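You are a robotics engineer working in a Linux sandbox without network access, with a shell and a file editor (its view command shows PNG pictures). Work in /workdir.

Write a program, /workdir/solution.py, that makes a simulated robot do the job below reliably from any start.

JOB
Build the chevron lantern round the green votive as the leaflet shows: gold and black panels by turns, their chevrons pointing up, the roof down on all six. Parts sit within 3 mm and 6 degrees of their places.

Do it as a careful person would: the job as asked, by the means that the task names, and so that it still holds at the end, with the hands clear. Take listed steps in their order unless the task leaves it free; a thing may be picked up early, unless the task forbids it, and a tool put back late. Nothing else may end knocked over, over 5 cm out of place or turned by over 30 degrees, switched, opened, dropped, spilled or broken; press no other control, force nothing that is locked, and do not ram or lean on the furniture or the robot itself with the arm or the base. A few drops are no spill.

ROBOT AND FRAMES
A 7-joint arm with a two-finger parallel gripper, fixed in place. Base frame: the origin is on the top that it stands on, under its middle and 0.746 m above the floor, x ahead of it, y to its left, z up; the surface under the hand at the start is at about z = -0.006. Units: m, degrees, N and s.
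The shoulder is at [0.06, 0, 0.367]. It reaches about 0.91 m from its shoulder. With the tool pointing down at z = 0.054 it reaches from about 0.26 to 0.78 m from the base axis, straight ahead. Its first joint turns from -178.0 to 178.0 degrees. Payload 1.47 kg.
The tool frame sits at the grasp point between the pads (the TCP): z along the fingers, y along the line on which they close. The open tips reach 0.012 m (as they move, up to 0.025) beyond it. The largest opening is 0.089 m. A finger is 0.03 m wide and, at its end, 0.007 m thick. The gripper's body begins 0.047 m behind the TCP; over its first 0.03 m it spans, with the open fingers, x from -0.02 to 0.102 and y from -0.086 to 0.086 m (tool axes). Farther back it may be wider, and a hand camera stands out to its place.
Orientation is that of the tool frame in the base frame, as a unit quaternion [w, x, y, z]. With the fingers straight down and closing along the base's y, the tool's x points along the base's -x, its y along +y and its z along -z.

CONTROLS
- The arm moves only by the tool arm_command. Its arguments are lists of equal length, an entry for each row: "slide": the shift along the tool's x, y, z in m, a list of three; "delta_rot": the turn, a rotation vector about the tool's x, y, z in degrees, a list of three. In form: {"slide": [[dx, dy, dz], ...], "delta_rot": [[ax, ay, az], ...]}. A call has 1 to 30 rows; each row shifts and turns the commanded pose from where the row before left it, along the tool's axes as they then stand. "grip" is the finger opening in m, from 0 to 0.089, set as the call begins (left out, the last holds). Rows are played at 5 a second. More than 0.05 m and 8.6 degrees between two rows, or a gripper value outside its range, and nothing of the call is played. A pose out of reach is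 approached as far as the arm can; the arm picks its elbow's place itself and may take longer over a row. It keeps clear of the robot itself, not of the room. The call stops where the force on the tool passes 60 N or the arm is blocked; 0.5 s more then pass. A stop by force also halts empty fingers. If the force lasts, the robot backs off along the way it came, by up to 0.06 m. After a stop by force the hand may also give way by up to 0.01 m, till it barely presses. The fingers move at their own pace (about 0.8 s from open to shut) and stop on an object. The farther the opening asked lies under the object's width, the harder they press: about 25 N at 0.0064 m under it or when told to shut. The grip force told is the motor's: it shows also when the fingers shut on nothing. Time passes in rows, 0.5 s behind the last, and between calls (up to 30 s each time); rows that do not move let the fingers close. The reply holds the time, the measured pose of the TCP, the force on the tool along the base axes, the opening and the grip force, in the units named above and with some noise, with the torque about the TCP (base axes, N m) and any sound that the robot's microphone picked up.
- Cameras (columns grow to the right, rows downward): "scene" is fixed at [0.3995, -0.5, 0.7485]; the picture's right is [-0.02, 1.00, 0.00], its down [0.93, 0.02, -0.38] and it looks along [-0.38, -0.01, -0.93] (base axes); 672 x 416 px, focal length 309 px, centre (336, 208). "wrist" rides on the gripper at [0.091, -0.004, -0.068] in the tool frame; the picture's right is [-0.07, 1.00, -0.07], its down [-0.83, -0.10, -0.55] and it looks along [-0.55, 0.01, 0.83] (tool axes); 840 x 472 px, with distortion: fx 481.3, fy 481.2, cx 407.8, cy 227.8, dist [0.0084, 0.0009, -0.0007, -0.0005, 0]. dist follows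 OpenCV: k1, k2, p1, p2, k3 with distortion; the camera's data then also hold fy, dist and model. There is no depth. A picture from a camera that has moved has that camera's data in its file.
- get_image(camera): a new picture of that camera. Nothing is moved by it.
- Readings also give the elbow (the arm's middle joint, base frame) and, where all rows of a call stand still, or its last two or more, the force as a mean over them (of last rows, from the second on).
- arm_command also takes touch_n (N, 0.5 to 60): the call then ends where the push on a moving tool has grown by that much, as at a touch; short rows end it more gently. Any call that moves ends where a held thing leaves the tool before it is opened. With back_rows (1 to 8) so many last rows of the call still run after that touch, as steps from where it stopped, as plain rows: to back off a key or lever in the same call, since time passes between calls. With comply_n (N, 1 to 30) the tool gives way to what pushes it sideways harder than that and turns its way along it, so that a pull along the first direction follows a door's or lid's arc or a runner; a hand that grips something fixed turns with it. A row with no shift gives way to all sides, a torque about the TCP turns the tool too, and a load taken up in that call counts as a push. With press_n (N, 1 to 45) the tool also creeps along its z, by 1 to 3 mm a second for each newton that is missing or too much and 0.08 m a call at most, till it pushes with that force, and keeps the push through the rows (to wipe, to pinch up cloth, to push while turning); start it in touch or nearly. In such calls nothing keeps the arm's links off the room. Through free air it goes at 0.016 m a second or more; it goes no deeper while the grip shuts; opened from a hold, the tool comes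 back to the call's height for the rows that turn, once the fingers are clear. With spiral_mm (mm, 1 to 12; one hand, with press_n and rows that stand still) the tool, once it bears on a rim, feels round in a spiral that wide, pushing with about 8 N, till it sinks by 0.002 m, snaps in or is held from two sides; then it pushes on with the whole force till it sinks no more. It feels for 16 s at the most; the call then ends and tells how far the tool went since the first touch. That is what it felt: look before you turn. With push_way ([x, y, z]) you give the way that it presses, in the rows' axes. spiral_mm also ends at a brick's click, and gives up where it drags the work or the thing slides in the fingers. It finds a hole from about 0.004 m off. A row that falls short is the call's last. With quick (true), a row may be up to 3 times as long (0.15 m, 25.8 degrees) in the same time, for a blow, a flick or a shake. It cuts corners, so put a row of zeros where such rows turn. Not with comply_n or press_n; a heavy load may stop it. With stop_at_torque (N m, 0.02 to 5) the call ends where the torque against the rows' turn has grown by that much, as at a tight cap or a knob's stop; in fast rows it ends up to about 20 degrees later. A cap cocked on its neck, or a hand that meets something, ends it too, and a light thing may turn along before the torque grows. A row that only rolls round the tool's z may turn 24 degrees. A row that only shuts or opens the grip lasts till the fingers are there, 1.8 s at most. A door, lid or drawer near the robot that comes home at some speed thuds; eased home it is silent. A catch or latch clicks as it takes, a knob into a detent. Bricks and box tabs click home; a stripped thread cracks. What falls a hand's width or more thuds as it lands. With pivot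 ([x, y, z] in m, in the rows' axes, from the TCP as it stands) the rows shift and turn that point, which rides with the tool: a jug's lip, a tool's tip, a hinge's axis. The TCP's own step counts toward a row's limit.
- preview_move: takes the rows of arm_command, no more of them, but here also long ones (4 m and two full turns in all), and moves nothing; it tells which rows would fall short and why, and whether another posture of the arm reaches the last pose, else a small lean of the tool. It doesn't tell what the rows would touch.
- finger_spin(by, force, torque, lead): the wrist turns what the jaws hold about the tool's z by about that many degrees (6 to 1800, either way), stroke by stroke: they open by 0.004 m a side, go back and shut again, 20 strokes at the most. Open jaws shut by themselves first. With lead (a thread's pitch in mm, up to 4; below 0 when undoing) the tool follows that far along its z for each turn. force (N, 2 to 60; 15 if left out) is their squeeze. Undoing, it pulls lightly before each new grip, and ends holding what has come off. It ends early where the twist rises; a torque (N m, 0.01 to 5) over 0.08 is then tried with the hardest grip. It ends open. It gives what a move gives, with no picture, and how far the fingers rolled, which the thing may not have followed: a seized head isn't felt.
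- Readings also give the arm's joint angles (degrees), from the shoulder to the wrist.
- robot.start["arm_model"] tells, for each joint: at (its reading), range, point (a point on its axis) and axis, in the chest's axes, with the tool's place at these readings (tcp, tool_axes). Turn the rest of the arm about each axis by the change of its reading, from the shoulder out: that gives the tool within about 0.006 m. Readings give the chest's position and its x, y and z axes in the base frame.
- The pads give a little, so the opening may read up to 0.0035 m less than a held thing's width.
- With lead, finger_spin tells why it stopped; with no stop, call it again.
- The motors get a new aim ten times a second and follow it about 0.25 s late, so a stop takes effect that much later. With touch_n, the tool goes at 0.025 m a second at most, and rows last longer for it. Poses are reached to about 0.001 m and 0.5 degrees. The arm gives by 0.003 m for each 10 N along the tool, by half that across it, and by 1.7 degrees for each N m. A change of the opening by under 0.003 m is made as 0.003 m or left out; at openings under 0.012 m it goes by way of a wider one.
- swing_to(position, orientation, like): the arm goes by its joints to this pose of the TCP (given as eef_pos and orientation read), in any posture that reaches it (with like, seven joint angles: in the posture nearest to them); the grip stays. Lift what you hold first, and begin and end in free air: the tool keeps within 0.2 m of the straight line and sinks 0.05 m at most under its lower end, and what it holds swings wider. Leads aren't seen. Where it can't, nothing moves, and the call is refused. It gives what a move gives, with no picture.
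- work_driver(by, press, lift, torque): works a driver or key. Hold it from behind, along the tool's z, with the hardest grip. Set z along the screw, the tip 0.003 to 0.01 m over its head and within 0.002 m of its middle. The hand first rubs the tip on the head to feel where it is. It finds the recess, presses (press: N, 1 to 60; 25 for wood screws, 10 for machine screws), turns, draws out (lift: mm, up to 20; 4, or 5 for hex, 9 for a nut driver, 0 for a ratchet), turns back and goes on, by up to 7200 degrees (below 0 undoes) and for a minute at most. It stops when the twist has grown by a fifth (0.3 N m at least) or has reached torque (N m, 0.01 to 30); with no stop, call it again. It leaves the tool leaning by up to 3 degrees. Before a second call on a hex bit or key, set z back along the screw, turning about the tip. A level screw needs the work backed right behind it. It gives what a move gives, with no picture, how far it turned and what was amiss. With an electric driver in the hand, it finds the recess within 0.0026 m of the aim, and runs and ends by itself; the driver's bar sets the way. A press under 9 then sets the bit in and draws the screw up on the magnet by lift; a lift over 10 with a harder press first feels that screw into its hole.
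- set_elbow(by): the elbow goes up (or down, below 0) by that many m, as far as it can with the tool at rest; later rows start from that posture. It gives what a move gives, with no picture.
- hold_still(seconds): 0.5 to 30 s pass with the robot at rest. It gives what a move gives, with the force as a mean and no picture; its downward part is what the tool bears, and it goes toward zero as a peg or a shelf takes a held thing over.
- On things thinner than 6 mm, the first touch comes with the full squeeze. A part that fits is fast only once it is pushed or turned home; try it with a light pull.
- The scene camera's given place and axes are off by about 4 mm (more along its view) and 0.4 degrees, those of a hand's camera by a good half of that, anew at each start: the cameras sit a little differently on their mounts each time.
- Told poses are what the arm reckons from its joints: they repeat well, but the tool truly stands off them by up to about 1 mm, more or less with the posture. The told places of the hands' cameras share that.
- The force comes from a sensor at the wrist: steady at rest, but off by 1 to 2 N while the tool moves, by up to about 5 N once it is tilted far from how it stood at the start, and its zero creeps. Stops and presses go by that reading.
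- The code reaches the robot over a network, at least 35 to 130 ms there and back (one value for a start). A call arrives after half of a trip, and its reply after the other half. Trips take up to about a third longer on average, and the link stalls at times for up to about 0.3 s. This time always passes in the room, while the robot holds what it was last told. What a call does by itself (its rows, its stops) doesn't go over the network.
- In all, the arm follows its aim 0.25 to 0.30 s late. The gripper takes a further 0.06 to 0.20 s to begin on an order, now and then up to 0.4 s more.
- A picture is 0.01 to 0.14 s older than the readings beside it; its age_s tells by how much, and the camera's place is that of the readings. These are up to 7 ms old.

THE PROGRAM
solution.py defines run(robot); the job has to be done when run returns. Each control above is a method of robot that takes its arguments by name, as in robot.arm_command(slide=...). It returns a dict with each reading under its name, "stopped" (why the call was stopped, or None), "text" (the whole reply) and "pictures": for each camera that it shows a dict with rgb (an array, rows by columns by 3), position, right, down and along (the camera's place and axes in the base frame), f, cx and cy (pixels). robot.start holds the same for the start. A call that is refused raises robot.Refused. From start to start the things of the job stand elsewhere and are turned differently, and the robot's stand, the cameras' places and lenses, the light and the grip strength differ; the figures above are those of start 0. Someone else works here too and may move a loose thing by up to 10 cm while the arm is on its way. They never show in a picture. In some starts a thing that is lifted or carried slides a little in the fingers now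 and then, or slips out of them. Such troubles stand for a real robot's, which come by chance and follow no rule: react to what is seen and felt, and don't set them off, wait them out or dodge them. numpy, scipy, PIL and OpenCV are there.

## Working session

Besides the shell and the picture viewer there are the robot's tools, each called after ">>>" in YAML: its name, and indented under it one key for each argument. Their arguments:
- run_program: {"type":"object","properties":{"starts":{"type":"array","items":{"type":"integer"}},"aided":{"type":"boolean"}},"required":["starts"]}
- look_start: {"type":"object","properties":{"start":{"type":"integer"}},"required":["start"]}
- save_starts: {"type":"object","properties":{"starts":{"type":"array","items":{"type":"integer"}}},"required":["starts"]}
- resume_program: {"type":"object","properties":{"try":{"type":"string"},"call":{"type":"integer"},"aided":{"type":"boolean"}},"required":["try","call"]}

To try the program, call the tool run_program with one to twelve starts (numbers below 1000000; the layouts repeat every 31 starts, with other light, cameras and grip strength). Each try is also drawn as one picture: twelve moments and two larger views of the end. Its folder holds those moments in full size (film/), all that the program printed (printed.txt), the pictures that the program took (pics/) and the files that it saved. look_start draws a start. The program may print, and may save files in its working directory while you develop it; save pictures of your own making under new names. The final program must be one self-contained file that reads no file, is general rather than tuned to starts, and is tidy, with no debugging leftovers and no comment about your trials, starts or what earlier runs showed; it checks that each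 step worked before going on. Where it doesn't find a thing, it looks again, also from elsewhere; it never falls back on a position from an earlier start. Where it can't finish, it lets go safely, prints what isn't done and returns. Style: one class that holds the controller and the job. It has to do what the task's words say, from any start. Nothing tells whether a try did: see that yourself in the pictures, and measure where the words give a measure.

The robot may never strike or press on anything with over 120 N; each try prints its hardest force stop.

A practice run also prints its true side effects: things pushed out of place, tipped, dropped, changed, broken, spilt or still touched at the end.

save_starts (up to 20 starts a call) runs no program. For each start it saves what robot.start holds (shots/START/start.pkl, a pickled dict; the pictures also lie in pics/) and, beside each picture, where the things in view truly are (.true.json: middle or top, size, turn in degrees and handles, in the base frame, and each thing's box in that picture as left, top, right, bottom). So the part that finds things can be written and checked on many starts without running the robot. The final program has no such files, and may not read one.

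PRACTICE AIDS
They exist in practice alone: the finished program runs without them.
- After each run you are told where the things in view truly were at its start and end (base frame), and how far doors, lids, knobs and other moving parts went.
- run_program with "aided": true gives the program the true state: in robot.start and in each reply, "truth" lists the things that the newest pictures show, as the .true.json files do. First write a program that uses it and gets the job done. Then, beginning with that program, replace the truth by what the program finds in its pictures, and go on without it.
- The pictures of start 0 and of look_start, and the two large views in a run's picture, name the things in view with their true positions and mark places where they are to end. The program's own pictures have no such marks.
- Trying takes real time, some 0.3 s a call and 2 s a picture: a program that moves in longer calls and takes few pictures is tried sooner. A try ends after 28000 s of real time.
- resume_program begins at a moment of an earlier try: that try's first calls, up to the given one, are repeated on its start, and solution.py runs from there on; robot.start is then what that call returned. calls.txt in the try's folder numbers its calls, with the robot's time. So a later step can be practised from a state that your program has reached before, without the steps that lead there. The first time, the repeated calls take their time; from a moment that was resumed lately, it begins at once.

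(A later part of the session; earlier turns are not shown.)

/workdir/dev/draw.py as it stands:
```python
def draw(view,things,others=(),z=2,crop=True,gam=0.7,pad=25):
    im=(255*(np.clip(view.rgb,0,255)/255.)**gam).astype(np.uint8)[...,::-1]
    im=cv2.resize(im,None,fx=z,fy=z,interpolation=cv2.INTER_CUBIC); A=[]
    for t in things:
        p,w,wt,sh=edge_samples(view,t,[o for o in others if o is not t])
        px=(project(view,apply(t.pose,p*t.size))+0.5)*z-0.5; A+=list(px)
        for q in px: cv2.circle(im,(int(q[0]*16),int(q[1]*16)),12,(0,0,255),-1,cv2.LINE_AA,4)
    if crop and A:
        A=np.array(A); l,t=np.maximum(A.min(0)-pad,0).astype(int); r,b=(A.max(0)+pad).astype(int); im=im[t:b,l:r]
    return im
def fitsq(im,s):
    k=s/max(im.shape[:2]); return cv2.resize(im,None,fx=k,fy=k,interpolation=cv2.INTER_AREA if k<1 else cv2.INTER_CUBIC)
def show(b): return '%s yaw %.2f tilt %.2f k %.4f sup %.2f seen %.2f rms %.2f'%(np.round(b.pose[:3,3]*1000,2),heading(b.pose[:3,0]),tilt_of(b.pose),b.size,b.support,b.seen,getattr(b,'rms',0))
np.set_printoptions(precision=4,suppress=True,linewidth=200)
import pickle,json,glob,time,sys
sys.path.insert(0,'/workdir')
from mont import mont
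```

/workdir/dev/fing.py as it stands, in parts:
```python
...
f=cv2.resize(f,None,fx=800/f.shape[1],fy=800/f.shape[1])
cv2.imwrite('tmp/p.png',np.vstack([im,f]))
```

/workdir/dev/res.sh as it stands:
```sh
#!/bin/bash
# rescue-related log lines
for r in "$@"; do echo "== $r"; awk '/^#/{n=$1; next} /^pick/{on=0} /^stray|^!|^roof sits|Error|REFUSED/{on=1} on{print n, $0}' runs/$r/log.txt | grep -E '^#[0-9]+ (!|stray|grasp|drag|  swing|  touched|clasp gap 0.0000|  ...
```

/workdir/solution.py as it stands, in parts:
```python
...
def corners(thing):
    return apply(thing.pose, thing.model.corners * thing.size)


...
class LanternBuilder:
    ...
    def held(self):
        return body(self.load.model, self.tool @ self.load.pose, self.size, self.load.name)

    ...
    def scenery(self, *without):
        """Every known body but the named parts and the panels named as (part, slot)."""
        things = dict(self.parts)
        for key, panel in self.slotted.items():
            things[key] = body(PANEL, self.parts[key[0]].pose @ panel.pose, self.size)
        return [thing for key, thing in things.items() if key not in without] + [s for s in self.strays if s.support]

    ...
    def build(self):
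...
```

>>> run_program:
  starts: [22,24,26,28,29,30]
  aided: true

```text
start 22: the program ran to its end; ended at 816 s after 378 calls; force stops 0; side effects: none; picture: runs/023_start22/film.png
truly, at the start (base frame, m): green votive middle [0.549, 0.27, 0.025], turned 113.0 degrees; gold chevron panel middle [0.291, 0.394, 0.053], turned 20.0 degrees; black chevron panel middle [0.217, 0.366, 0.053], turned 20.0 degrees; gold chevron panel middle [0.254, 0.496, 0.053], turned 20.0 degrees; black chevron panel middle [0.198, 0.418, 0.053], turned 20.0 degrees; gold chevron panel middle [0.179, 0.469, 0.053], turned 20.0 degrees; black chevron panel middle [0.272, 0.445, 0.053], turned 20.0 degrees; lantern roof middle [0.68, 0.457, 0.024], turned 109.0 degrees; lantern base middle [0.508, 0.432, 0.003], turned 38.0 degrees; panel holder middle [0.236, 0.429, 0.004], turned 20.0 degrees
truly, at the end (base frame, m): green votive middle [0.509, 0.432, 0.034], turned 125.0 degrees; gold chevron panel middle [0.374, 0.416, 0.028], turned -159.0 degrees; black chevron panel middle [0.216, 0.367, 0.053], turned 20.0 degrees; gold chevron panel middle [0.479, 0.469, 0.053], turned 38.0 degrees; black chevron panel middle [0.197, 0.418, 0.053], turned 20.0 degrees; gold chevron panel middle [0.49, 0.387, 0.053], turned -22.0 degrees; black chevron panel middle [0.272, 0.446, 0.053], turned 20.0 degrees; lantern roof middle [0.68, 0.457, 0.024], turned 109.0 degrees; pump stem middle [0.045, 0.384, 0.075], turned 14.0 degrees; panel holder middle [0.236, 0.429, 0.004], turned 20.0 degrees; pump stem middle [-0.02, 0.368, 0.075], turned 14.0 degrees

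start 24: the program ran to its end; ended at 1180 s after 518 calls; force stops 0; side effects: lantern panel0 on the floor; picture: runs/023_start24/film.png
truly, at the start (base frame, m): green votive middle [0.756, -0.071, 0.025], turned -110.0 degrees; gold chevron panel middle [0.395, 0.069, 0.056], turned 4.0 degrees; black chevron panel middle [0.39, 0.128, 0.056], turned 4.0 degrees; gold chevron panel middle [0.476, 0.134, 0.056], turned 4.0 degrees; black chevron panel middle [0.481, 0.075, 0.056], turned 4.0 degrees; gold chevron panel middle [0.386, 0.187, 0.056], turned 4.0 degrees; black chevron panel middle [0.472, 0.194, 0.056], turned 4.0 degrees; lantern roof middle [0.882, 0.192, 0.024], turned 1.0 degrees; panel holder middle [0.433, 0.129, 0.002], turned 4.0 degrees; pump head middle [0.258, 0.147, 0.001], turned 48.0 degrees
truly, at the end (base frame, m): green votive middle [0.635, 0.125, 0.034], turned -91.0 degrees; black chevron panel middle [0.39, 0.13, 0.056], turned 4.0 degrees; gold chevron panel middle [0.635, 0.176, 0.056], turned -2.0 degrees; black chevron panel middle [0.632, 0.074, 0.056], turned -2.0 degrees; gold chevron panel middle [0.505, 0.037, 0.009], turned 67.0 degrees; black chevron panel middle [0.593, 0.151, 0.056], turned 58.0 degrees; lantern roof middle [0.882, 0.192, 0.024], turned 1.0 degrees; panel holder middle [0.433, 0.129, 0.002], turned 4.0 degrees; lantern base middle [0.634, 0.125, 0.002], turned -62.0 degrees

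start 26: the program ran to its end; ended at 889 s after 427 calls; force stops 0; side effects: none; picture: runs/023_start26/film.png
truly, at the start (base frame, m): green votive middle [0.671, -0.018, 0.027], turned -176.0 degrees; gold chevron panel middle [0.419, 0.257, 0.057], turned -14.0 degrees; black chevron panel middle [0.405, 0.203, 0.057], turned -14.0 degrees; gold chevron panel middle [0.511, 0.291, 0.057], turned -14.0 degrees; black chevron panel middle [0.484, 0.183, 0.057], turned -14.0 degrees; gold chevron panel middle [0.432, 0.311, 0.057], turned -14.0 degrees; black chevron panel middle [0.497, 0.237, 0.057], turned -14.0 degrees; lantern roof middle [0.832, 0.171, 0.026], turned -170.0 degrees
truly, at the end (base frame, m): green votive middle [0.665, 0.183, 0.036], turned -158.0 degrees; gold chevron panel middle [0.707, 0.203, 0.057], turned 115.0 degrees; black chevron panel middle [0.406, 0.203, 0.057], turned -14.0 degrees; gold chevron panel middle [0.625, 0.211, 0.057], turned 55.0 degrees; black chevron panel middle [0.484, 0.183, 0.057], turned -14.0 degrees; gold chevron panel middle [0.662, 0.134, 0.057], turned -5.0 degrees; black chevron panel middle [0.562, 0.373, -0.004], turned -16.0 degrees; lantern roof middle [0.832, 0.171, 0.026], turned -170.0 degrees; pump stem middle [0.201, 0.329, 0.074], turned -46.0 degrees; panel holder middle [0.458, 0.244, 0.006], turned -14.0 degrees; pump stem middle [0.157, 0.375, 0.074], turned -46.0 degrees; pump head middle [0.253, 0.227, 0.006], turned -36.0 degrees; pump holder middle [0.179, 0.352, 0.024], turned -46.0 degrees

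start 28: the program ran to its end; ended at 907 s after 461 calls; force stops 0; side effects: none; picture: runs/023_start28/film.png
truly, at the start (base frame, m): green votive middle [0.749, -0.023, 0.031], turned 10.0 degrees; gold chevron panel middle [0.303, 0.235, 0.062], turned 9.0 degrees; black chevron panel middle [0.312, 0.176, 0.062], turned 9.0 degrees; gold chevron panel middle [0.397, 0.189, 0.062], turned 9.0 degrees; black chevron panel middle [0.388, 0.248, 0.062], turned 9.0 degrees; gold chevron panel middle [0.294, 0.294, 0.062], turned 9.0 degrees; black chevron panel middle [0.379, 0.307, 0.062], turned 9.0 degrees; lantern roof middle [0.796, 0.133, 0.03], turned -28.0 degrees; lantern base middle [0.541, 0.114, 0.008], turned -55.0 degrees; panel holder middle [0.346, 0.239, 0.008], turned 9.0 degrees; pump stem middle [0.163, 0.315, 0.075], turned -20.0 degrees
truly, at the end (base frame, m): green votive middle [0.542, 0.112, 0.041], turned 25.0 degrees; gold chevron panel middle [0.497, 0.083, 0.062], turned -56.0 degrees; black chevron panel middle [0.311, 0.178, 0.062], turned 9.0 degrees; gold chevron panel middle [0.536, 0.164, 0.062], turned 4.0 degrees; black chevron panel middle [0.337, 0.256, 0.022], turned 93.0 degrees; gold chevron panel middle [0.585, 0.09, 0.062], turned 64.0 degrees; black chevron panel middle [0.493, 0.134, 0.062], turned 64.0 degrees; lantern roof middle [0.796, 0.133, 0.03], turned -28.0 degrees; pump stem middle [0.163, 0.315, 0.075], turned -20.0 degrees; panel holder middle [0.346, 0.239, 0.008], turned 9.0 degrees; pump stem middle [0.103, 0.337, 0.075], turned -20.0 degrees; pump holder middle [0.133, 0.326, 0.026], turned -20.0 degrees

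start 29: the program ran to its end; ended at 885 s after 465 calls; force stops 0; side effects: none; picture: runs/023_start29/film.png
truly, at the start (base frame, m): green votive middle [0.755, -0.032, 0.021], turned 162.0 degrees; gold chevron panel middle [0.473, 0.266, 0.048], turned -2.0 degrees; black chevron panel middle [0.4, 0.32, 0.048], turned -2.0 degrees; gold chevron panel middle [0.471, 0.215, 0.048], turned -2.0 degrees; black chevron panel middle [0.397, 0.218, 0.048], turned -2.0 degrees; gold chevron panel middle [0.399, 0.269, 0.048], turned -2.0 degrees; black chevron panel middle [0.475, 0.317, 0.048], turned -2.0 degrees; lantern roof middle [0.804, 0.2, 0.02], turned 167.0 degrees; pump stem middle [0.27, 0.265, 0.074], turned -23.0 degrees; pump stem middle [0.208, 0.292, 0.074], turned -23.0 degrees; panel holder middle [0.436, 0.265, 0.001], turned -2.0 degrees; pump head middle [0.231, 0.183, 0.003], turned -26.0 degrees; pump holder middle [0.239, 0.279, 0.022], turned -23.0 degrees; pump head middle [0.178, 0.158, 0.003], turned 14.0 degrees; lantern base middle [0.598, 0.219, 0.001], turned 50.0 degrees
truly, at the end (base frame, m): green votive middle [0.596, 0.214, 0.029], turned -173.0 degrees; gold chevron panel middle [0.563, 0.242, 0.048], turned 50.0 degrees; black chevron panel middle [0.63, 0.187, 0.048], turned 51.0 degrees; gold chevron panel middle [0.589, 0.171, 0.048], turned 170.0 degrees; black chevron panel middle [0.603, 0.256, 0.048], turned -10.0 degrees; gold chevron panel middle [0.636, 0.23, 0.048], turned 111.0 degrees; black chevron panel middle [0.554, 0.2, 0.048], turned 110.0 degrees; lantern roof middle [0.804, 0.2, 0.02], turned 167.0 degrees; lantern base middle [0.596, 0.214, 0.001], turned 50.0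 degrees; panel holder middle [0.435, 0.266, 0.001], turned -2.0 degrees; lantern leaflet middle [0.674, 0.482, 0.12], turned -2.0 degrees; pump stem middle [0.27, 0.265, 0.074], turned -23.0 degrees; pump holder middle [0.239, 0.279, 0.022], turned -23.0 degrees; pump stem middle [0.208, 0.292, 0.074], turned -23.0 degrees; pump head middle [0.231, 0.183, 0.003], turned -26.0 degrees

start 30: the program ran to its end; ended at 672 s after 285 calls; force stops 0; side effects: none; picture: runs/023_start30/film.png
truly, at the start (base frame, m): green votive middle [0.719, 0.141, 0.033], turned -9.0 degrees; gold chevron panel middle [0.334, 0.229, 0.064], turned 22.0 degrees; black chevron panel middle [0.312, 0.283, 0.064], turned 22.0 degrees; gold chevron panel middle [0.369, 0.369, 0.064], turned 22.0 degrees; black chevron panel middle [0.413, 0.261, 0.064], turned 22.0 degrees; gold chevron panel middle [0.29, 0.337, 0.064], turned 22.0 degrees; black chevron panel middle [0.391, 0.315, 0.064], turned 22.0 degrees; lantern roof middle [0.755, 0.287, 0.032], turned 101.0 degrees; panel holder middle [0.353, 0.297, 0.011], turned 22.0 degrees; lantern base middle [0.544, 0.208, 0.011], turned 16.0 degrees; lantern leaflet middle [0.624, 0.512, 0.131], turned -1.0 degrees; pump stem middle [0.139, 0.355, 0.082], turned 6.0 degrees; pump head middle [0.152, 0.231, 0.011], turned 46.0 degrees; pump stem middle [0.073, 0.35, 0.082], turned 6.0 degrees; pump holder middle [0.107, 0.352, 0.03], turned 6.0 degrees
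truly, at the end (base frame, m): green votive middle [0.544, 0.208, 0.043], turned 1.0 degrees; gold chevron panel middle [0.334, 0.229, 0.064], turned 22.0 degrees; black chevron panel middle [0.315, 0.276, 0.064], turned 22.0 degrees; gold chevron panel middle [0.284, 0.368, 0.016], turned -68.0 degrees; black chevron panel middle [0.413, 0.261, 0.064], turned 22.0 degrees; gold chevron panel middle [0.529, 0.258, 0.064], turned 16.0 degrees; black chevron panel middle [0.391, 0.316, 0.064], turned 22.0 degrees; lantern roof middle [0.755, 0.287, 0.032], turned 101.0 degrees; pump stem middle [0.139, 0.355, 0.082], turned 6.0 degrees; pump stem middle [0.073, 0.35, 0.082], turned 6.0 degrees; pump holder middle [0.107, 0.352, 0.03], turned 6.0 degrees; panel holder middle [0.353, 0.297, 0.011], turned 22.0 degrees; pump head middle [0.152, 0.231, 0.011], turned 46.0 degrees; pump head middle [0.061, 0.217, 0.011], turned 9.0 degrees
```

```bash
cd /workdir && dev/res.sh $(cd runs; ls -d 023_start*)
```

```text
== 023_start22
68 ! practice drop 2
89 stray tilt 103 sup 0.81 [0.366 0.419 0.028] roll 76 e[ 0.4 -1.6 0.5] | grasp face lean 1 twist -33 then 105 cost 0.14 [ 0.025 -0. 0.03 ] | sw 0.27 3
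99 stand None | ! there is no room to lay a panel down | sw 0.21 2
122 stray tilt 103 sup 0.83 [0.367 0.419 0.028] roll 77 e[ 0.3 -2.1 0.4] | grasp face lean 12 twist -31 then 115 cost 0.16 [ 0.026 -0. 0.069] | sw 0.27 3
132 stand None | ! there is no room to lay a panel down | sw 0.21 2
155 stray tilt 103 sup 0.80 [0.369 0.419 0.028] roll 77 e[-0.1 -1.4 0.2] | grasp face lean 22 twist -30 then 125 cost 0.44 [0.026 0. 0.092] | sw 0.27 3
165 stand None | ! there is no room to lay a panel down | sw 0.21 2
188 stray tilt 103 sup 0.78 [0.37 0.418 0.028] roll 77 e[ 0. -1.9 0.3] | grasp face lean 2 twist -33 then 105 cost 0.64 [0.025 0. 0.03 ] | sw 0.27 3
198 stand None | ! there is no room to lay a panel down | sw 0.21 2
221 stray tilt 102 sup 0.80 [0.37 0.417 0.028] roll -77 e[ 0.3 -1.8 -0.1] | grasp face lean 12 twist -31 then 115 cost 0.67 [-0.026 -0. 0.069] | sw 0.27 3
231 stand None | ! there is no room to lay a panel down | sw 0.21 2
254 stray tilt 102 sup 0.81 [0.372 0.417 0.028] roll -77 e[-0.2 -2.1 -0.1] | grasp face lean 32 twist -32 then 135 cost 0.60 [-0.026 -0. 0.059] | sw 0.27 5
266 stand None | ! there is no room to lay a panel down | sw 0.21 2
289 stray tilt 102 sup 0.82 [0.372 0.416 0.028] roll -77 e[ 0. -1.7 0.1] | grasp face lean 2 twist -35 then 105 cost 0.25 [-0.02 0. 0.005] | sw 0.27 3
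299 stand None | ! there is no room to lay a panel down | sw 0.21 2
322 stray tilt 102 sup 0.79 [0.373 0.415 0.028] roll -77 e[-0.3 -1.6 -0.1] | grasp face lean 22 twist -34 then 125 cost 0.39 [-0.026 0. 0.02 ] | sw 0.27 3
332 stand None | ! there is no room to lay a panel down | sw 0.21 2
355 stray tilt 102 sup 0.79 [0.373 0.414 0.028] roll -77 e[ 0.2 -1.5 0.2] | grasp face lean 22 twist -35 then 125 cost 0.50 [-0.011 0. -0. ] | sw 0.27 3
365 stand None | ! there is no room to lay a panel down | sw 0.21 2 | ! print Not done: setting the panels, putting on the roof
== 023_start24
68 ! practice drop 2
94 stray tilt 102 sup 0.74 [0.305 0.058 0.029] roll 77 e[-1.3 -0.5 -0.4] | grasp face lean 2 twist -8 then 105 cost 0.07 [0.027 0. 0.08 ] | sw 0.28 4
105 stand None | lay flat 0.4 0 [ 0.5 -0.13 -0.01] lean 36 | sw 0.21 4 | sw 0.21 4 | ! a fallen panel has to be gripped anew
134 stray tilt 89 sup 0.94 [ 0.442 -0.125 -0.008] roll -2 e[-0.6 0.4 -0.5] | drag lean 55 twist -104 [-0.026 -0.015 0. ] | sw 0.28 5 | ! a fallen panel had to be drawn out
159 stray tilt 89 sup 0.97 [ 0.417 -0.139 -0.008] roll -1 e[-0.6 0.9 -0.3] | drag lean 55 twist -119 [ 0.015 -0.026 0. ] | sw 0.28 5 | ! a fallen panel had to be drawn out
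184 stray tilt 89 sup 0.93 [ 0.432 -0.164 -0.008] roll -1 e[-0.7 0.7 -0.2] | drag lean 55 twist -59 [ 0.021 -0.021 0. ] | sw 0.28 5 | ! a fallen panel had to be drawn out
209 stray tilt 1 sup 0.51 [0.473 0.07 0.063] roll 2 e[-6.6 -6.3 6.9]
219 stray tilt 1 sup 0.56 [0.468 0.189 0.05 ] roll 1 e[-3.7 -5.4 -6.2]
251 stray tilt 7 sup 0.47 [0.392 0.12 0.062] roll 1 e[ 2.3 -8.3 6.2]
261 stray tilt 1 sup 0.63 [0.584 0.1 0.063] roll 0 e[-5. -1.9 6.5] | grasp edge lean 16 twist 20 then 15 cost 0.65 [-0. 0.01 0.123] | sw 0.28 3
271 stand ('base', 4, 'lean 15 twist -42') | sw 0.15 2 | sw 0.15 4
281 slid 11.0 | ! insertion failed ('base', 4) [ 3.81 -0.12 7.91 -0.05 2.13 -0.05]
289 slid 11.2 | ! insertion failed ('base', 4) [ 4.89 -0.95 7.84 -0.32 1.83 0.07]
297 slid 11.2 | ! insertion failed ('base', 4) [4.71 1.26 7.87 0.12 1.97 0.18]
305 slid 11.2 | ! insertion failed ('base', 4) [ 4.42 -1.28 7.79 -0.02 2.05 0.16]
313 slid 7.4 | ! insertion failed ('base', 4) [ 1.06 0.25 4.72 -0.38 3.8 0.5 ]
321 slid 11.2 | ! insertion failed ('base', 4) [ 6.64 -2.84 8.03 -0.03 2.52 -0.01] | ! a panel does not go into its slot | sw 0.15 4
352 stray tilt 1 sup 0.46 [0.585 0.101 0.047] roll 1 e[-6.2 -1. -9.4]
362 stray tilt 2 sup 0.62 [0.589 0.102 0.074] roll 1 e[-2.2 -0.4 18.2]
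372 stray tilt 1 sup 0.51 [0.584 0.103 0.048] roll -1 e[-7.5 0.8 -8.2]
398 stray tilt 0 sup 0.50 [0.586 0.097 0.048] roll 0 e[-4.7 -4.8 -7.9]
408 stray tilt 0 sup 0.84 [0.589 0.102 0.058] roll 0 e[-1.7 -0.4 2.2] | grasp face lean 1 twist -73 then 0 cost 0.17 [0. 0. 0.118] | sw 0.28 2
413 ! the fallen panel has moved
427 stray tilt 2 sup 0.75 [0.589 0.103 0.058] roll 1 e[-2.2 0.7 1.6] | grasp face lean 2 twist 108 then 0 cost 0.37 [-0. -0. 0.118] | sw 0.28 8
442 stand ('holder', 3, 'lean 0 twist -6') | sw 0.21 2 | sw 0.21 6
454 ! lost 1040.2 [0.485 0.0738 0.1256] | ! a part slipped out of the fingers
471 stray tilt 90 sup 0.92 [0.519 0.1 0.015] roll -0 e[-0.2 0.1 -0.8] | drag lean 0 twist -72 [-0.016 -0.058 0. ] | sw 0.28 2 | ! a fallen panel had to be drawn out
493 stray tilt 99 sup 0.95 [0.505 0.037 0.009] roll 19 e[-1. 0.3 -0.3] | grasp edge lean 19 twist -27 then 100 cost 0.72 [0. 0.014 0.068] | sw 0.28 3
499 touched 1.3
505 load sup 0.98 [ 1.73 0.47 0.19 -0.67 0.37 -0.9 ] | stand None | ! there is no room to lay a panel down | sw 0.05 2 | ! print Not done: setting the panels, putting on the roof
== 023_start26
68 ! practice drop 2
89 stray tilt 89 sup 0.68 [0.324 0.285 0.021] roll -89 e[ 0.3 -0.9 1.7] | grasp face lean 5 twist -69 then 85 cost 0.31 [-0.024 0. 0.082] | sw 0.27 7
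103 stand None | lay flat 0.4 0 [ 0.52 0.05 -0. ] lean 37 | sw 0.21 7 | sw 0.21 4 | ! a fallen panel has to be gripped anew
135 stray tilt 90 sup 0.93 [ 0.462 0.035 -0.002] roll 1 e[-0.1 -0.2 1.8] | grasp edge lean 40 twist -1 then 50 cost 2.16 [0. 0.025 0.101] | sw 0.27 4
142 touched -1.5
148 load sup 0.92 [ 0.13 -1.22 -0.18 -1.59 -0.25 -0.35] | stand ('holder', 4, 'lean 49 twist -137') | sw 0.04 7 | sw 0.15 6
165 load sup 0.75 [-0.01 -0.47 -0.01 1. 0. -0.03] | slid 0.8
195 ! practice drop 3
214 stray tilt 89 sup 0.96 [ 0.582 0.284 -0.003] roll -1 e[-0.1 -0.1 1.5] | drag lean 0 twist 91 [0. 0.03 0. ] | sw 0.27 8 | ! a fallen panel had to be drawn out
242 stray tilt 90 sup 0.87 [ 0.583 0.314 -0.003] roll 0 e[0.2 0.7 1.1] | drag lean 20 twist 32 [0.015 0.026 0. ] | sw 0.27 5 | ! a fallen panel had to be drawn out
267 stray tilt 90 sup 0.96 [ 0.6 0.338 -0.003] roll -0 e[0.7 0.1 1.4] | drag lean 0 twist -72 [-0.042 0.042 0. ] | sw 0.27 2 | ! a fallen panel had to be drawn out
289 stray tilt 90 sup 0.92 [ 0.56 0.374 -0.003] roll 1 e[0.8 0.4 1.4] | grasp edge lean 20 twist 38 then 110 cost 1.58 [0. 0.024 0.029] | sw 0.27 5
297 touched -1.3
303 load sup 0.97 [ 0.21 -0.56 -0.22 -0.09 0.05 -0.07] | stand None | ! there is no room to lay a panel down | sw 0.05 2
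326 stray tilt 90 sup 0.94 [ 0.56 0.374 -0.003] roll -0 e[ 0.1 -0.4 1.4] | grasp edge lean 0 twist -143 then 90 cost 1.84 [-0. 0.021 0.053] | sw 0.27 5
334 touched -1.1
340 load sup 1.00 [-0.11 -0.03 0.26 0.07 -0.09 -0.06] | stand None | ! there is no room to lay a panel down | sw 0.05 2
363 stray tilt 90 sup 0.98 [ 0.561 0.373 -0.003] roll -1 e[0.1 0.2 1.1] | grasp edge lean 35 twist 37 then 125 cost 1.86 [0. 0.025 0.053] | sw 0.27 5
371 touched -0.7
377 load sup 0.95 [-0.7 -0.26 -0.22 0.1 0.12 0.39] | stand None | ! there is no room to lay a panel down | sw 0.05 2
400 stray tilt 90 sup 0.95 [ 0.562 0.373 -0.003] roll 0 e[ 0.5 -0.1 1.4] | grasp edge lean 5 twist -144 then 95 cost 1.89 [-0. 0.022 0.078] | sw 0.27 5
408 touched -1.0
414 load sup 0.98 [ 0.3 -0. -0.04 0.07 -0.09 -0.12] | stand None | ! there is no room to lay a panel down | sw 0.05 2 | ! print Not done: setting the panels, putting on the roof
== 023_start28
52 ! practice drop 1
73 stray tilt 102 sup 0.98 [0.31 0.369 0.012] roll 0 e[-0. 1.1 0.6] | grasp edge lean 48 twist -133 then 55 cost 2.18 [0. 0.017 0.058] | sw 0.27 5
85 load sup 0.99 [-0.2 -0.4 0.7 0.01 -0.09 -0.14] | stand None | lay flat 1 0 [ 0.51 -0.08 -0. ] lean 35 | sw 0.15 9 | sw 0.21 4 | REFUSED swing_to it found no way there; nothing moved | ! a fallen panel has to be gripped anew
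119 stray tilt 90 sup 0.95 [ 0.455 -0.07 -0.001] roll 0 e[ 0.1 -0.3 1.3] | grasp edge lean 45 twist 0 then 45 cost 2.21 [-0. 0.024 0.062] | sw 0.27 4
126 touched -1.1
132 load sup 0.92 [ 0.12 -3.14 1.02 -4.46 -0.17 0.15] | stand ('base', 4, 'lean 41 twist -34') | sw 0.04 7 | sw 0.04 4
147 load sup 0.95 [-0.12 3.03 0.18 4.5 0.2 -0.51] | slid 0.3 | ! insertion failed ('base', 4) [ 1.87 -0.5 -6.57 0.37 1.58 -0.19]
155 load sup 0.96 [ 0.02 0.74 0.01 0.81 -0.01 -0.04] | slid 0.1
201 ! practice drop 4
220 stray tilt 90 sup 0.98 [0.34 0.256 0.022] roll -0 e[ 0.5 -0.1 -0.2] | grasp edge lean 0 twist -36 then 90 cost 0.98 [0. 0.016 0.024] | sw 0.27 2
225 touched 2.9
231 load sup 0.98 [ 0.13 0.58 0.73 0.11 -0.08 -0.07] | stand None | ! there is no room to lay a panel down | sw 0.08 2
254 stray tilt 90 sup 0.99 [0.339 0.256 0.022] roll -0 e[ 0.2 0.6 -0.2] | grasp edge lean 20 twist -38 then 110 cost 1.11 [0. 0.02 0.048] | sw 0.27 3
260 touched 3.1
266 stand None | ! there is no room to lay a panel down | sw 0.08 2
289 stray tilt 90 sup 0.98 [0.339 0.256 0.022] roll -0 e[ 0. -0.1 0.3] | grasp edge lean 25 twist -36 then 115 cost 1.69 [0. 0.024 0.028] | sw 0.27 3
295 touched -0.8
301 stand None | ! there is no room to lay a panel down | sw 0.08 2
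324 stray tilt 90 sup 0.98 [0.339 0.256 0.022] roll -0 e[ 0.8 -0. 0.2] | grasp edge lean 0 twist -36 then 90 cost 1.88 [0. 0.02 0.024] | sw 0.27 2
329 touched -0.9
335 load sup 0.98 [ 0.42 0.72 1.12 0.14 -0.03 0.41] | stand None | ! there is no room to lay a panel down | sw 0.08 2
358 stray tilt 90 sup 0.98 [0.338 0.256 0.022] roll -0 e[0.2 0.8 0. ] | grasp edge lean 0 twist 144 then 90 cost 1.98 [0. 0.02 0.024] | sw 0.27 10
371 touched -1.3
377 load sup 0.99 [ 0.25 0.4 0.13 -0.49 -0.02 0.02] | stand None | ! there is no room to lay a panel down | sw 0.08 2
400 stray tilt 90 sup 0.99 [0.338 0.256 0.022] roll -0 e[ 0.4 -0.1 0.1] | grasp edge lean 20 twist -38 then 110 cost 2.01 [-0. 0.024 0.048] | sw 0.27 3
406 touched -1.2
412 stand None | ! there is no room to lay a panel down | sw 0.08 2
435 stray tilt 90 sup 0.98 [0.338 0.256 0.022] roll -0 e[0.2 0.9 0.2] | grasp edge lean 40 twist -39 then 130 cost 2.05 [0. 0.025 0.055] | sw 0.27 4
442 touched -1.3
448 stand None | ! there is no room to lay a panel down | sw 0.08 2 | ! print Not done: setting the panels, putting on the roof
== 023_start29
52 ! practice drop 1
73 stray tilt 89 sup 0.98 [ 0.516 0.15 -0.008] roll -0 e[-1.4 -0.9 0.1] | grasp edge lean 0 twist -35 then 90 cost 1.25 [0. 0.021 0.049] | sw 0.28 2
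78 touched -0.4 | clasp gap 0.0000 | ! the fingers missed a part
96 stray tilt 89 sup 0.97 [ 0.519 0.148 -0.008] roll -1 e[-0.8 -0.6 -0.1] | grasp edge lean 20 twist -41 then 110 cost 1.51 [-0. 0.025 0.042] | sw 0.28 3
102 touched -0.1
108 load sup 0.99 [ 0.24 -0.38 -0.32 -0.29 0.47 0.05] | stand None | ! there is no room to lay a panel down | sw 0.05 2
131 stray tilt 89 sup 0.97 [ 0.52 0.148 -0.008] roll -0 e[-1.3 -1.4 0.1] | grasp edge lean 0 twist -39 then 90 cost 1.76 [0. 0.021 0.049] | sw 0.28 2
136 touched -0.4
142 load sup 0.99 [ 0.8 -0.21 -0.54 -0.18 -0.22 0.24] | stand None | ! there is no room to lay a panel down | sw 0.05 2
165 stray tilt 89 sup 0.98 [ 0.519 0.147 -0.008] roll 0 e[-1. -0.8 -0.1] | grasp edge lean 10 twist 140 then 80 cost 1.86 [0. 0.023 0.038] | sw 0.28 10
178 touched 0.0
184 load sup 0.98 [-0.1 0.17 -0.64 0.23 -0.12 -0.25] | stand None | lay flat 1 0 [ 0.51 0.08 -0.01] lean 10 | sw 0.04 2 | sw 0.11 7 | ! a fallen panel has to be gripped anew
214 stray tilt 89 sup 0.95 [ 0.463 0.072 -0.008] roll 2 e[-1.3 -1.1 0.4] | grasp edge lean 45 twist 0 then 45 cost 2.21 [-0. 0.025 0.055] | sw 0.28 4
221 touched 0.5
227 load sup 0.90 [-0.43 -2.65 -0.3 -3.99 0.01 -0.16] | stand ('base', 2, 'lean 41 twist -115') | sw 0.04 7 | sw 0.04 6
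244 load sup 0.99 [ 0. 2.43 0.12 3.64 0.04 -0.29] | slid 0.2
290 ! practice drop 4
309 stray tilt 90 sup 0.91 [0.502 0.302 0.012] roll 1 e[-1.5 -1.3 -1.5] | grasp edge lean 30 twist -28 then 120 cost 1.04 [-0. 0.018 0.071] | sw 0.28 4
320 load sup 0.94 [ 1.45 0.44 0.05 0.92 -0.5 0.51] | stand None | ! there is no room to lay a panel down | sw 0.06 2
343 stray tilt 90 sup 0.89 [0.503 0.301 0.012] roll -0 e[-0.4 -0.7 -1.5] | grasp edge lean 15 twist 152 then 105 cost 1.40 [-0. 0.016 0.078] | sw 0.28 10
360 load sup 0.98 [ 1.32 1.12 -0.33 1.18 -1.28 -0.03] | stand None | lay flat 1 0 [ 0.51 0.08 -0.01] lean 16 | sw 0.21 4 | sw 0.21 8 | ! a fallen panel has to be gripped anew
392 stray tilt 89 sup 0.98 [ 0.462 0.072 -0.008] roll 1 e[-1.5 -0.9 -0.3] | grasp edge lean 45 twist 1 then 45 cost 2.27 [-0. 0.025 0.075] | sw 0.28 4
399 touched 0.8
405 load sup 0.87 [-1.53 -0.1 -0.39 0.04 0.53 -0.26] | stand ('holder', 2, 'lean 45 twist -116') | sw 0.04 8 | sw 0.04 6
423 load sup 0.99 [ 0.03 -0.17 -0.03 -0.23 -0.03 -0.05] | slid 1.1
465 ! print The lantern is built.
== 023_start30
36 ! practice drop 0
57 stray tilt 90 sup 0.92 [0.304 0.306 0.024] roll -1 e[-0.3 -0.4 -0.1] | ! no grasp
83 stray tilt 90 sup 0.90 [0.304 0.306 0.024] roll -0 e[-0.3 -0.1 -0.1] | drag lean 40 twist -112 [-0.016 0.058 0. ] | sw 0.27 4 | ! a fallen panel had to be drawn out
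107 stray tilt 89 sup 0.92 [0.294 0.347 0.024] roll 1 e[-0.3 -0.4 -0.1] | drag lean 0 twist 4 [-0.03 0.052 0. ] | sw 0.27 4 | ! a fallen panel had to be drawn out
131 stray tilt 90 sup 0.98 [0.285 0.365 0.016] roll -41 e[-0.5 0.2 -0.7] | drag lean 0 twist 2 [-0.03 0.052 0. ] | sw 0.27 4 | ! a fallen panel had to be drawn out
155 stray tilt 90 sup 0.98 [0.284 0.368 0.015] roll -37 e[ 0.4 -0.2 -1.1] | drag lean 0 twist -39 [-0.03 0.052 0. ] | sw 0.27 2 | ! a fallen panel had to be drawn out
177 stray tilt 90 sup 0.98 [0.285 0.368 0.015] roll -37 e[ 0.5 -0. -0.9] | drag lean 0 twist -43 [-0.03 0.052 0. ] | sw 0.27 3 | ! a fallen panel had to be drawn out
200 stray tilt 90 sup 0.99 [0.284 0.368 0.015] roll -37 e[ 0.4 -0. -1.3] | drag lean 20 twist 1 [-0.03 0.052 0. ] | sw 0.27 4 | ! a fallen panel had to be drawn out
224 stray tilt 90 sup 0.99 [0.284 0.368 0.015] roll -37 e[ 0.4 0.1 -0.9] | drag lean 20 twist -15 [-0.03 0.052 0. ] | sw 0.27 3 | ! a fallen panel had to be drawn out
247 stray tilt 90 sup 0.99 [0.284 0.368 0.015] roll -37 e[ 0.3 0.2 -1.2] | drag lean 20 twist -18 [-0.03 0.052 0. ] | sw 0.27 3 | ! a fallen panel had to be drawn out
270 stray tilt 90 sup 0.99 [0.284 0.368 0.015] roll -37 e[ 0.3 0.3 -1.3] | drag lean 20 twist 21 [-0.03 0.052 0. ] | sw 0.27 5 | ! a fallen panel had to be drawn out | ! print Not done: setting the panels, putting on the roof
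```

```bash
cd /workdir && cat dev/common.py; ls dev; nproc; python3 -c "import dill" ; python3 -c "import cloudpickle"
```

```text
import glob
for f in sorted(glob.glob('/workdir/src/[a-e]_*.py'))+['/workdir/dev/draw.py']: exec(open(f).read())
NAMES={'lantern base':BASE,'lantern roof':ROOF,'green votive':VOTIVE,'panel holder':HOLDER}
def truth(i):
    t=json.load(open(f'shots/{i}/pics/000_scene.true.json'))['things']+json.load(open(f'shots/{i}/pics/000_wrist.true.json'))['things']
    T={x['name']:x for x in t}; r=T['lantern roof']; k=r['size'][0]/0.13856; z=r['foot_top_z'][0]
    return {n:body(m,shift(*T[n]['centre'][:2],z)@turn(z=T[n]['yaw']),k) for n,m in NAMES.items() if n in T}
bare.py
base.py
cal.py
calls.py
common.py
dbg.py
dims.py
draw.py
drops.py
e1.py
e2.py
e3.py
e4.py
e5.py
e6.py
ev.py
f_ctl_v1.py
face.py
fing.py
green.py
held.py
inhand.py
inhand2.py
kin.py
pic.py
res.sh
roll.py
roll2.py
roll3.py
seek.py
src_v2
src_v3
t1.py
t2.py
t3.py
t4.py
t5.py
t6.py
vis0.py
x_drop.py
x_face.py
x_tip.py
2Traceback (most recent call last):
  File "<string>", line 1, in <module>
    import dill
ModuleNotFoundError: No module named 'dill'
Traceback (most recent call last):
  File "<string>", line 1, in <module>
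    import cloudpickle
ModuleNotFoundError: No module named 'cloudpickle'
```

View /workdir/runs/023_start22/film.png

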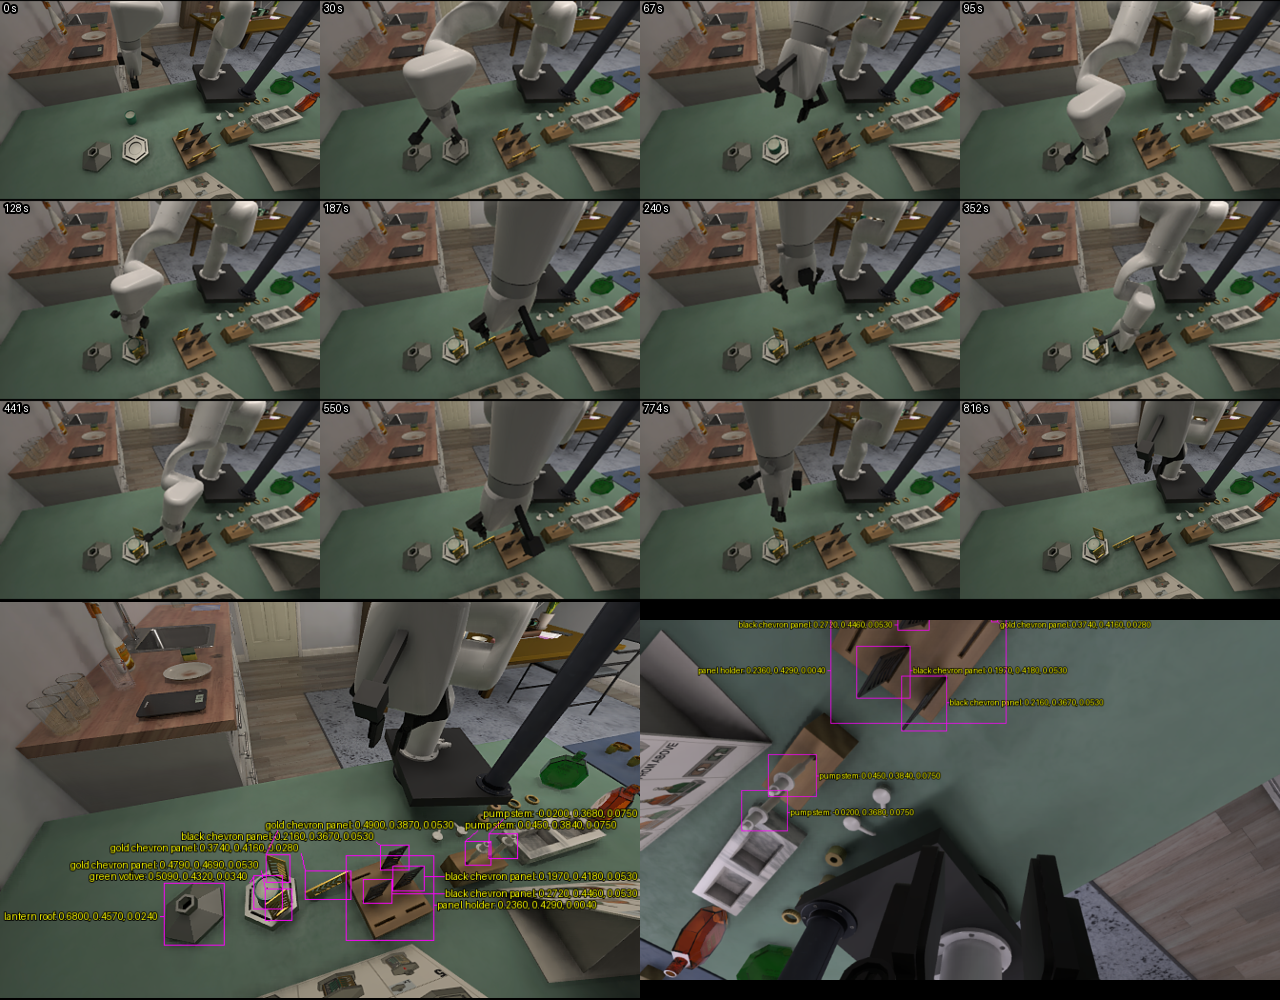

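```bash
cd /workdir && cp solution.py dev/sol_023.py && cat > dev/replay.py <<'EOF'
# python3 dev/replay.py SOLUTION RUN METHOD : replays a run and pickles the builder's state at each call of METHOD
import sys, pickle, importlib.util, cv2, numpy as np, copy
from types import SimpleNamespace
def load(path):
    spec = importlib.util.spec_from_file_location('S', path); S = importlib.util.module_from_spec(spec); spec.loader.exec_module(S); return S
NAMES = ['BASE','ROOF','VOTIVE','HOLDER','PANEL','FRETTED']
def dump(S, obj, f):
    class P(pickle.Pickler):
        def persistent_id(s, o):
            for n in NAMES:
                if o is getattr(S, n): return n
    P(open(f, 'wb')).dump(obj)
def undump(S, f):
    class U(pickle.Unpickler):
        def persistent_load(s, n): return getattr(S, n)
    st, args = U(open(f, 'rb')).load()
    b = S.LanternBuilder.__new__(S.LanternBuilder); b.__dict__.update(st); return b, args
def unpack(o):
    o = dict(o); o['pictures'] = {k: {**v, 'rgb': cv2.imdecode(v['rgb'], 1)} for k, v in o.get('pictures', {}).items()}; return o
class Fake:
    class Refused(Exception): pass
    def __init__(s, calls): s.all = calls; s.i = 0; s.start = unpack(calls[0][2]); s.calls = calls[:1]
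    def __getattr__(s, n):
        def f(**kw):
            s.i += 1
            name, k, o = s.all[s.i]; s.calls = s.all[:s.i + 1]
            assert name == n, (s.i, name, n)
            if isinstance(o, str): raise s.Refused(o)
            return unpack(o)
        return f
if __name__ == '__main__':
    S = load(sys.argv[1]); run = sys.argv[2]
    r = Fake(pickle.load(open(f'runs/{run}/rec.pkl', 'rb')))
    for m in sys.argv[3:]:
        def mk(m, orig):
            def w(b, *a):
                dump(S, ({k: v for k, v in vars(b).items() if k not in ('robot', 'reply')}, a), f'tmp/st/{run}_{m}_{r.i:03d}.pkl')
                return orig(b, *a)
            return w
        setattr(S.LanternBuilder, m, mk(m, getattr(S.LanternBuilder, m)))
    S.LanternBuilder(r).build()
EOF
mkdir -p tmp/st; (for s in 22 24 26; do timeout 550 python3 dev/replay.py dev/sol_023.py 023_start$s lay_flat plan_rescue; done) > tmp/r1.txt 2>&1 &
cd /workdir; (for s in 28 29 30; do timeout 550 python3 dev/replay.py dev/sol_023.py 023_start$s lay_flat plan_rescue; done) > tmp/r2.txt 2>&1 &
sleep 300; cd /workdir; ls tmp/st; tail -3 tmp/r1.txt tmp/r2.txt
```

```text
023_start22_lay_flat_099.pkl
023_start22_lay_flat_132.pkl
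023_start22_lay_flat_165.pkl
023_start22_lay_flat_198.pkl
023_start22_lay_flat_231.pkl
023_start22_lay_flat_266.pkl
023_start22_lay_flat_299.pkl
023_start22_lay_flat_332.pkl
023_start22_lay_flat_365.pkl
023_start22_plan_rescue_089.pkl
023_start22_plan_rescue_122.pkl
023_start22_plan_rescue_155.pkl
023_start22_plan_rescue_188.pkl
023_start22_plan_rescue_221.pkl
023_start22_plan_rescue_254.pkl
023_start22_plan_rescue_289.pkl
023_start22_plan_rescue_322.pkl
023_start22_plan_rescue_355.pkl
023_start24_lay_flat_105.pkl
023_start24_plan_rescue_094.pkl
023_start24_plan_rescue_134.pkl
023_start24_plan_rescue_159.pkl
023_start24_plan_rescue_184.pkl
023_start24_plan_rescue_261.pkl
023_start28_lay_flat_085.pkl
023_start28_lay_flat_231.pkl
023_start28_lay_flat_266.pkl
023_start28_lay_flat_301.pkl
023_start28_lay_flat_335.pkl
023_start28_lay_flat_377.pkl
023_start28_lay_flat_412.pkl
023_start28_lay_flat_448.pkl
023_start28_plan_rescue_073.pkl
023_start28_plan_rescue_119.pkl
023_start28_plan_rescue_220.pkl
023_start28_plan_rescue_254.pkl
023_start28_plan_rescue_289.pkl
023_start28_plan_rescue_324.pkl
023_start28_plan_rescue_358.pkl
023_start28_plan_rescue_400.pkl
023_start28_plan_rescue_435.pkl
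023_start29_lay_flat_108.pkl
023_start29_lay_flat_142.pkl
023_start29_lay_flat_184.pkl
023_start29_lay_flat_320.pkl
023_start29_lay_flat_360.pkl
023_start29_plan_rescue_073.pkl
023_start29_plan_rescue_096.pkl
023_start29_plan_rescue_131.pkl
023_start29_plan_rescue_165.pkl
023_start29_plan_rescue_214.pkl
023_start29_plan_rescue_309.pkl
023_start29_plan_rescue_343.pkl
023_start29_plan_rescue_392.pkl
023_start30_plan_rescue_057.pkl
023_start30_plan_rescue_083.pkl
023_start30_plan_rescue_107.pkl
023_start30_plan_rescue_131.pkl
023_start30_plan_rescue_155.pkl
023_start30_plan_rescue_177.pkl
023_start30_plan_rescue_200.pkl
023_start30_plan_rescue_224.pkl
023_start30_plan_rescue_247.pkl
023_start30_plan_rescue_270.pkltail: option used in invalid context -- 3
```

```bash
cd /workdir && cat > dev/gmap.py <<'EOF'
import sys; sys.path.insert(0,'dev')
from replay import *
S = load('solution.py')
ims=[]
for f in sys.argv[1:]:
    b,a = undump(S, f'tmp/st/{f}.pkl')
    im = cv2.resize(np.uint8(b.ground)*150, None, fx=5, fy=5, interpolation=cv2.INTER_NEAREST); im=np.dstack([im]*3)
    px=lambda p:np.int32((np.asarray(p)[...,1::-1]*100+120.5)*5)
    for t in b.scenery()+([b.held()] if b.load else list(a)):
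        cv2.polylines(im,[cv2.convexHull(px(S.corners(t)))],True,(0,200,255))
    cv2.circle(im,tuple(px([0,0]).tolist()),5,(0,0,255),-1)
    for r in (0.42,0.62): cv2.circle(im,tuple(px(b.shoulder).tolist()),int(r*500),(255,100,0),1)
    im=im[550:1150,350:1000].copy(); cv2.putText(im,f[4:],(5,15),0,0.5,(255,255,255)); ims.append(im)
while len(ims)%3: ims.append(0*ims[0])
cv2.imwrite('tmp/p.png',cv2.resize(np.vstack([np.hstack(ims[i:i+3]) for i in range(0,len(ims),3)]),None,fx=.7,fy=.7,interpolation=cv2.INTER_AREA))
EOF
python3 dev/gmap.py 023_start22_lay_flat_099 023_start24_lay_flat_105 023_start24_plan_rescue_134 023_start28_lay_flat_231 023_start29_lay_flat_108 023_start30_plan_rescue_155
```

```text
(no output)
```

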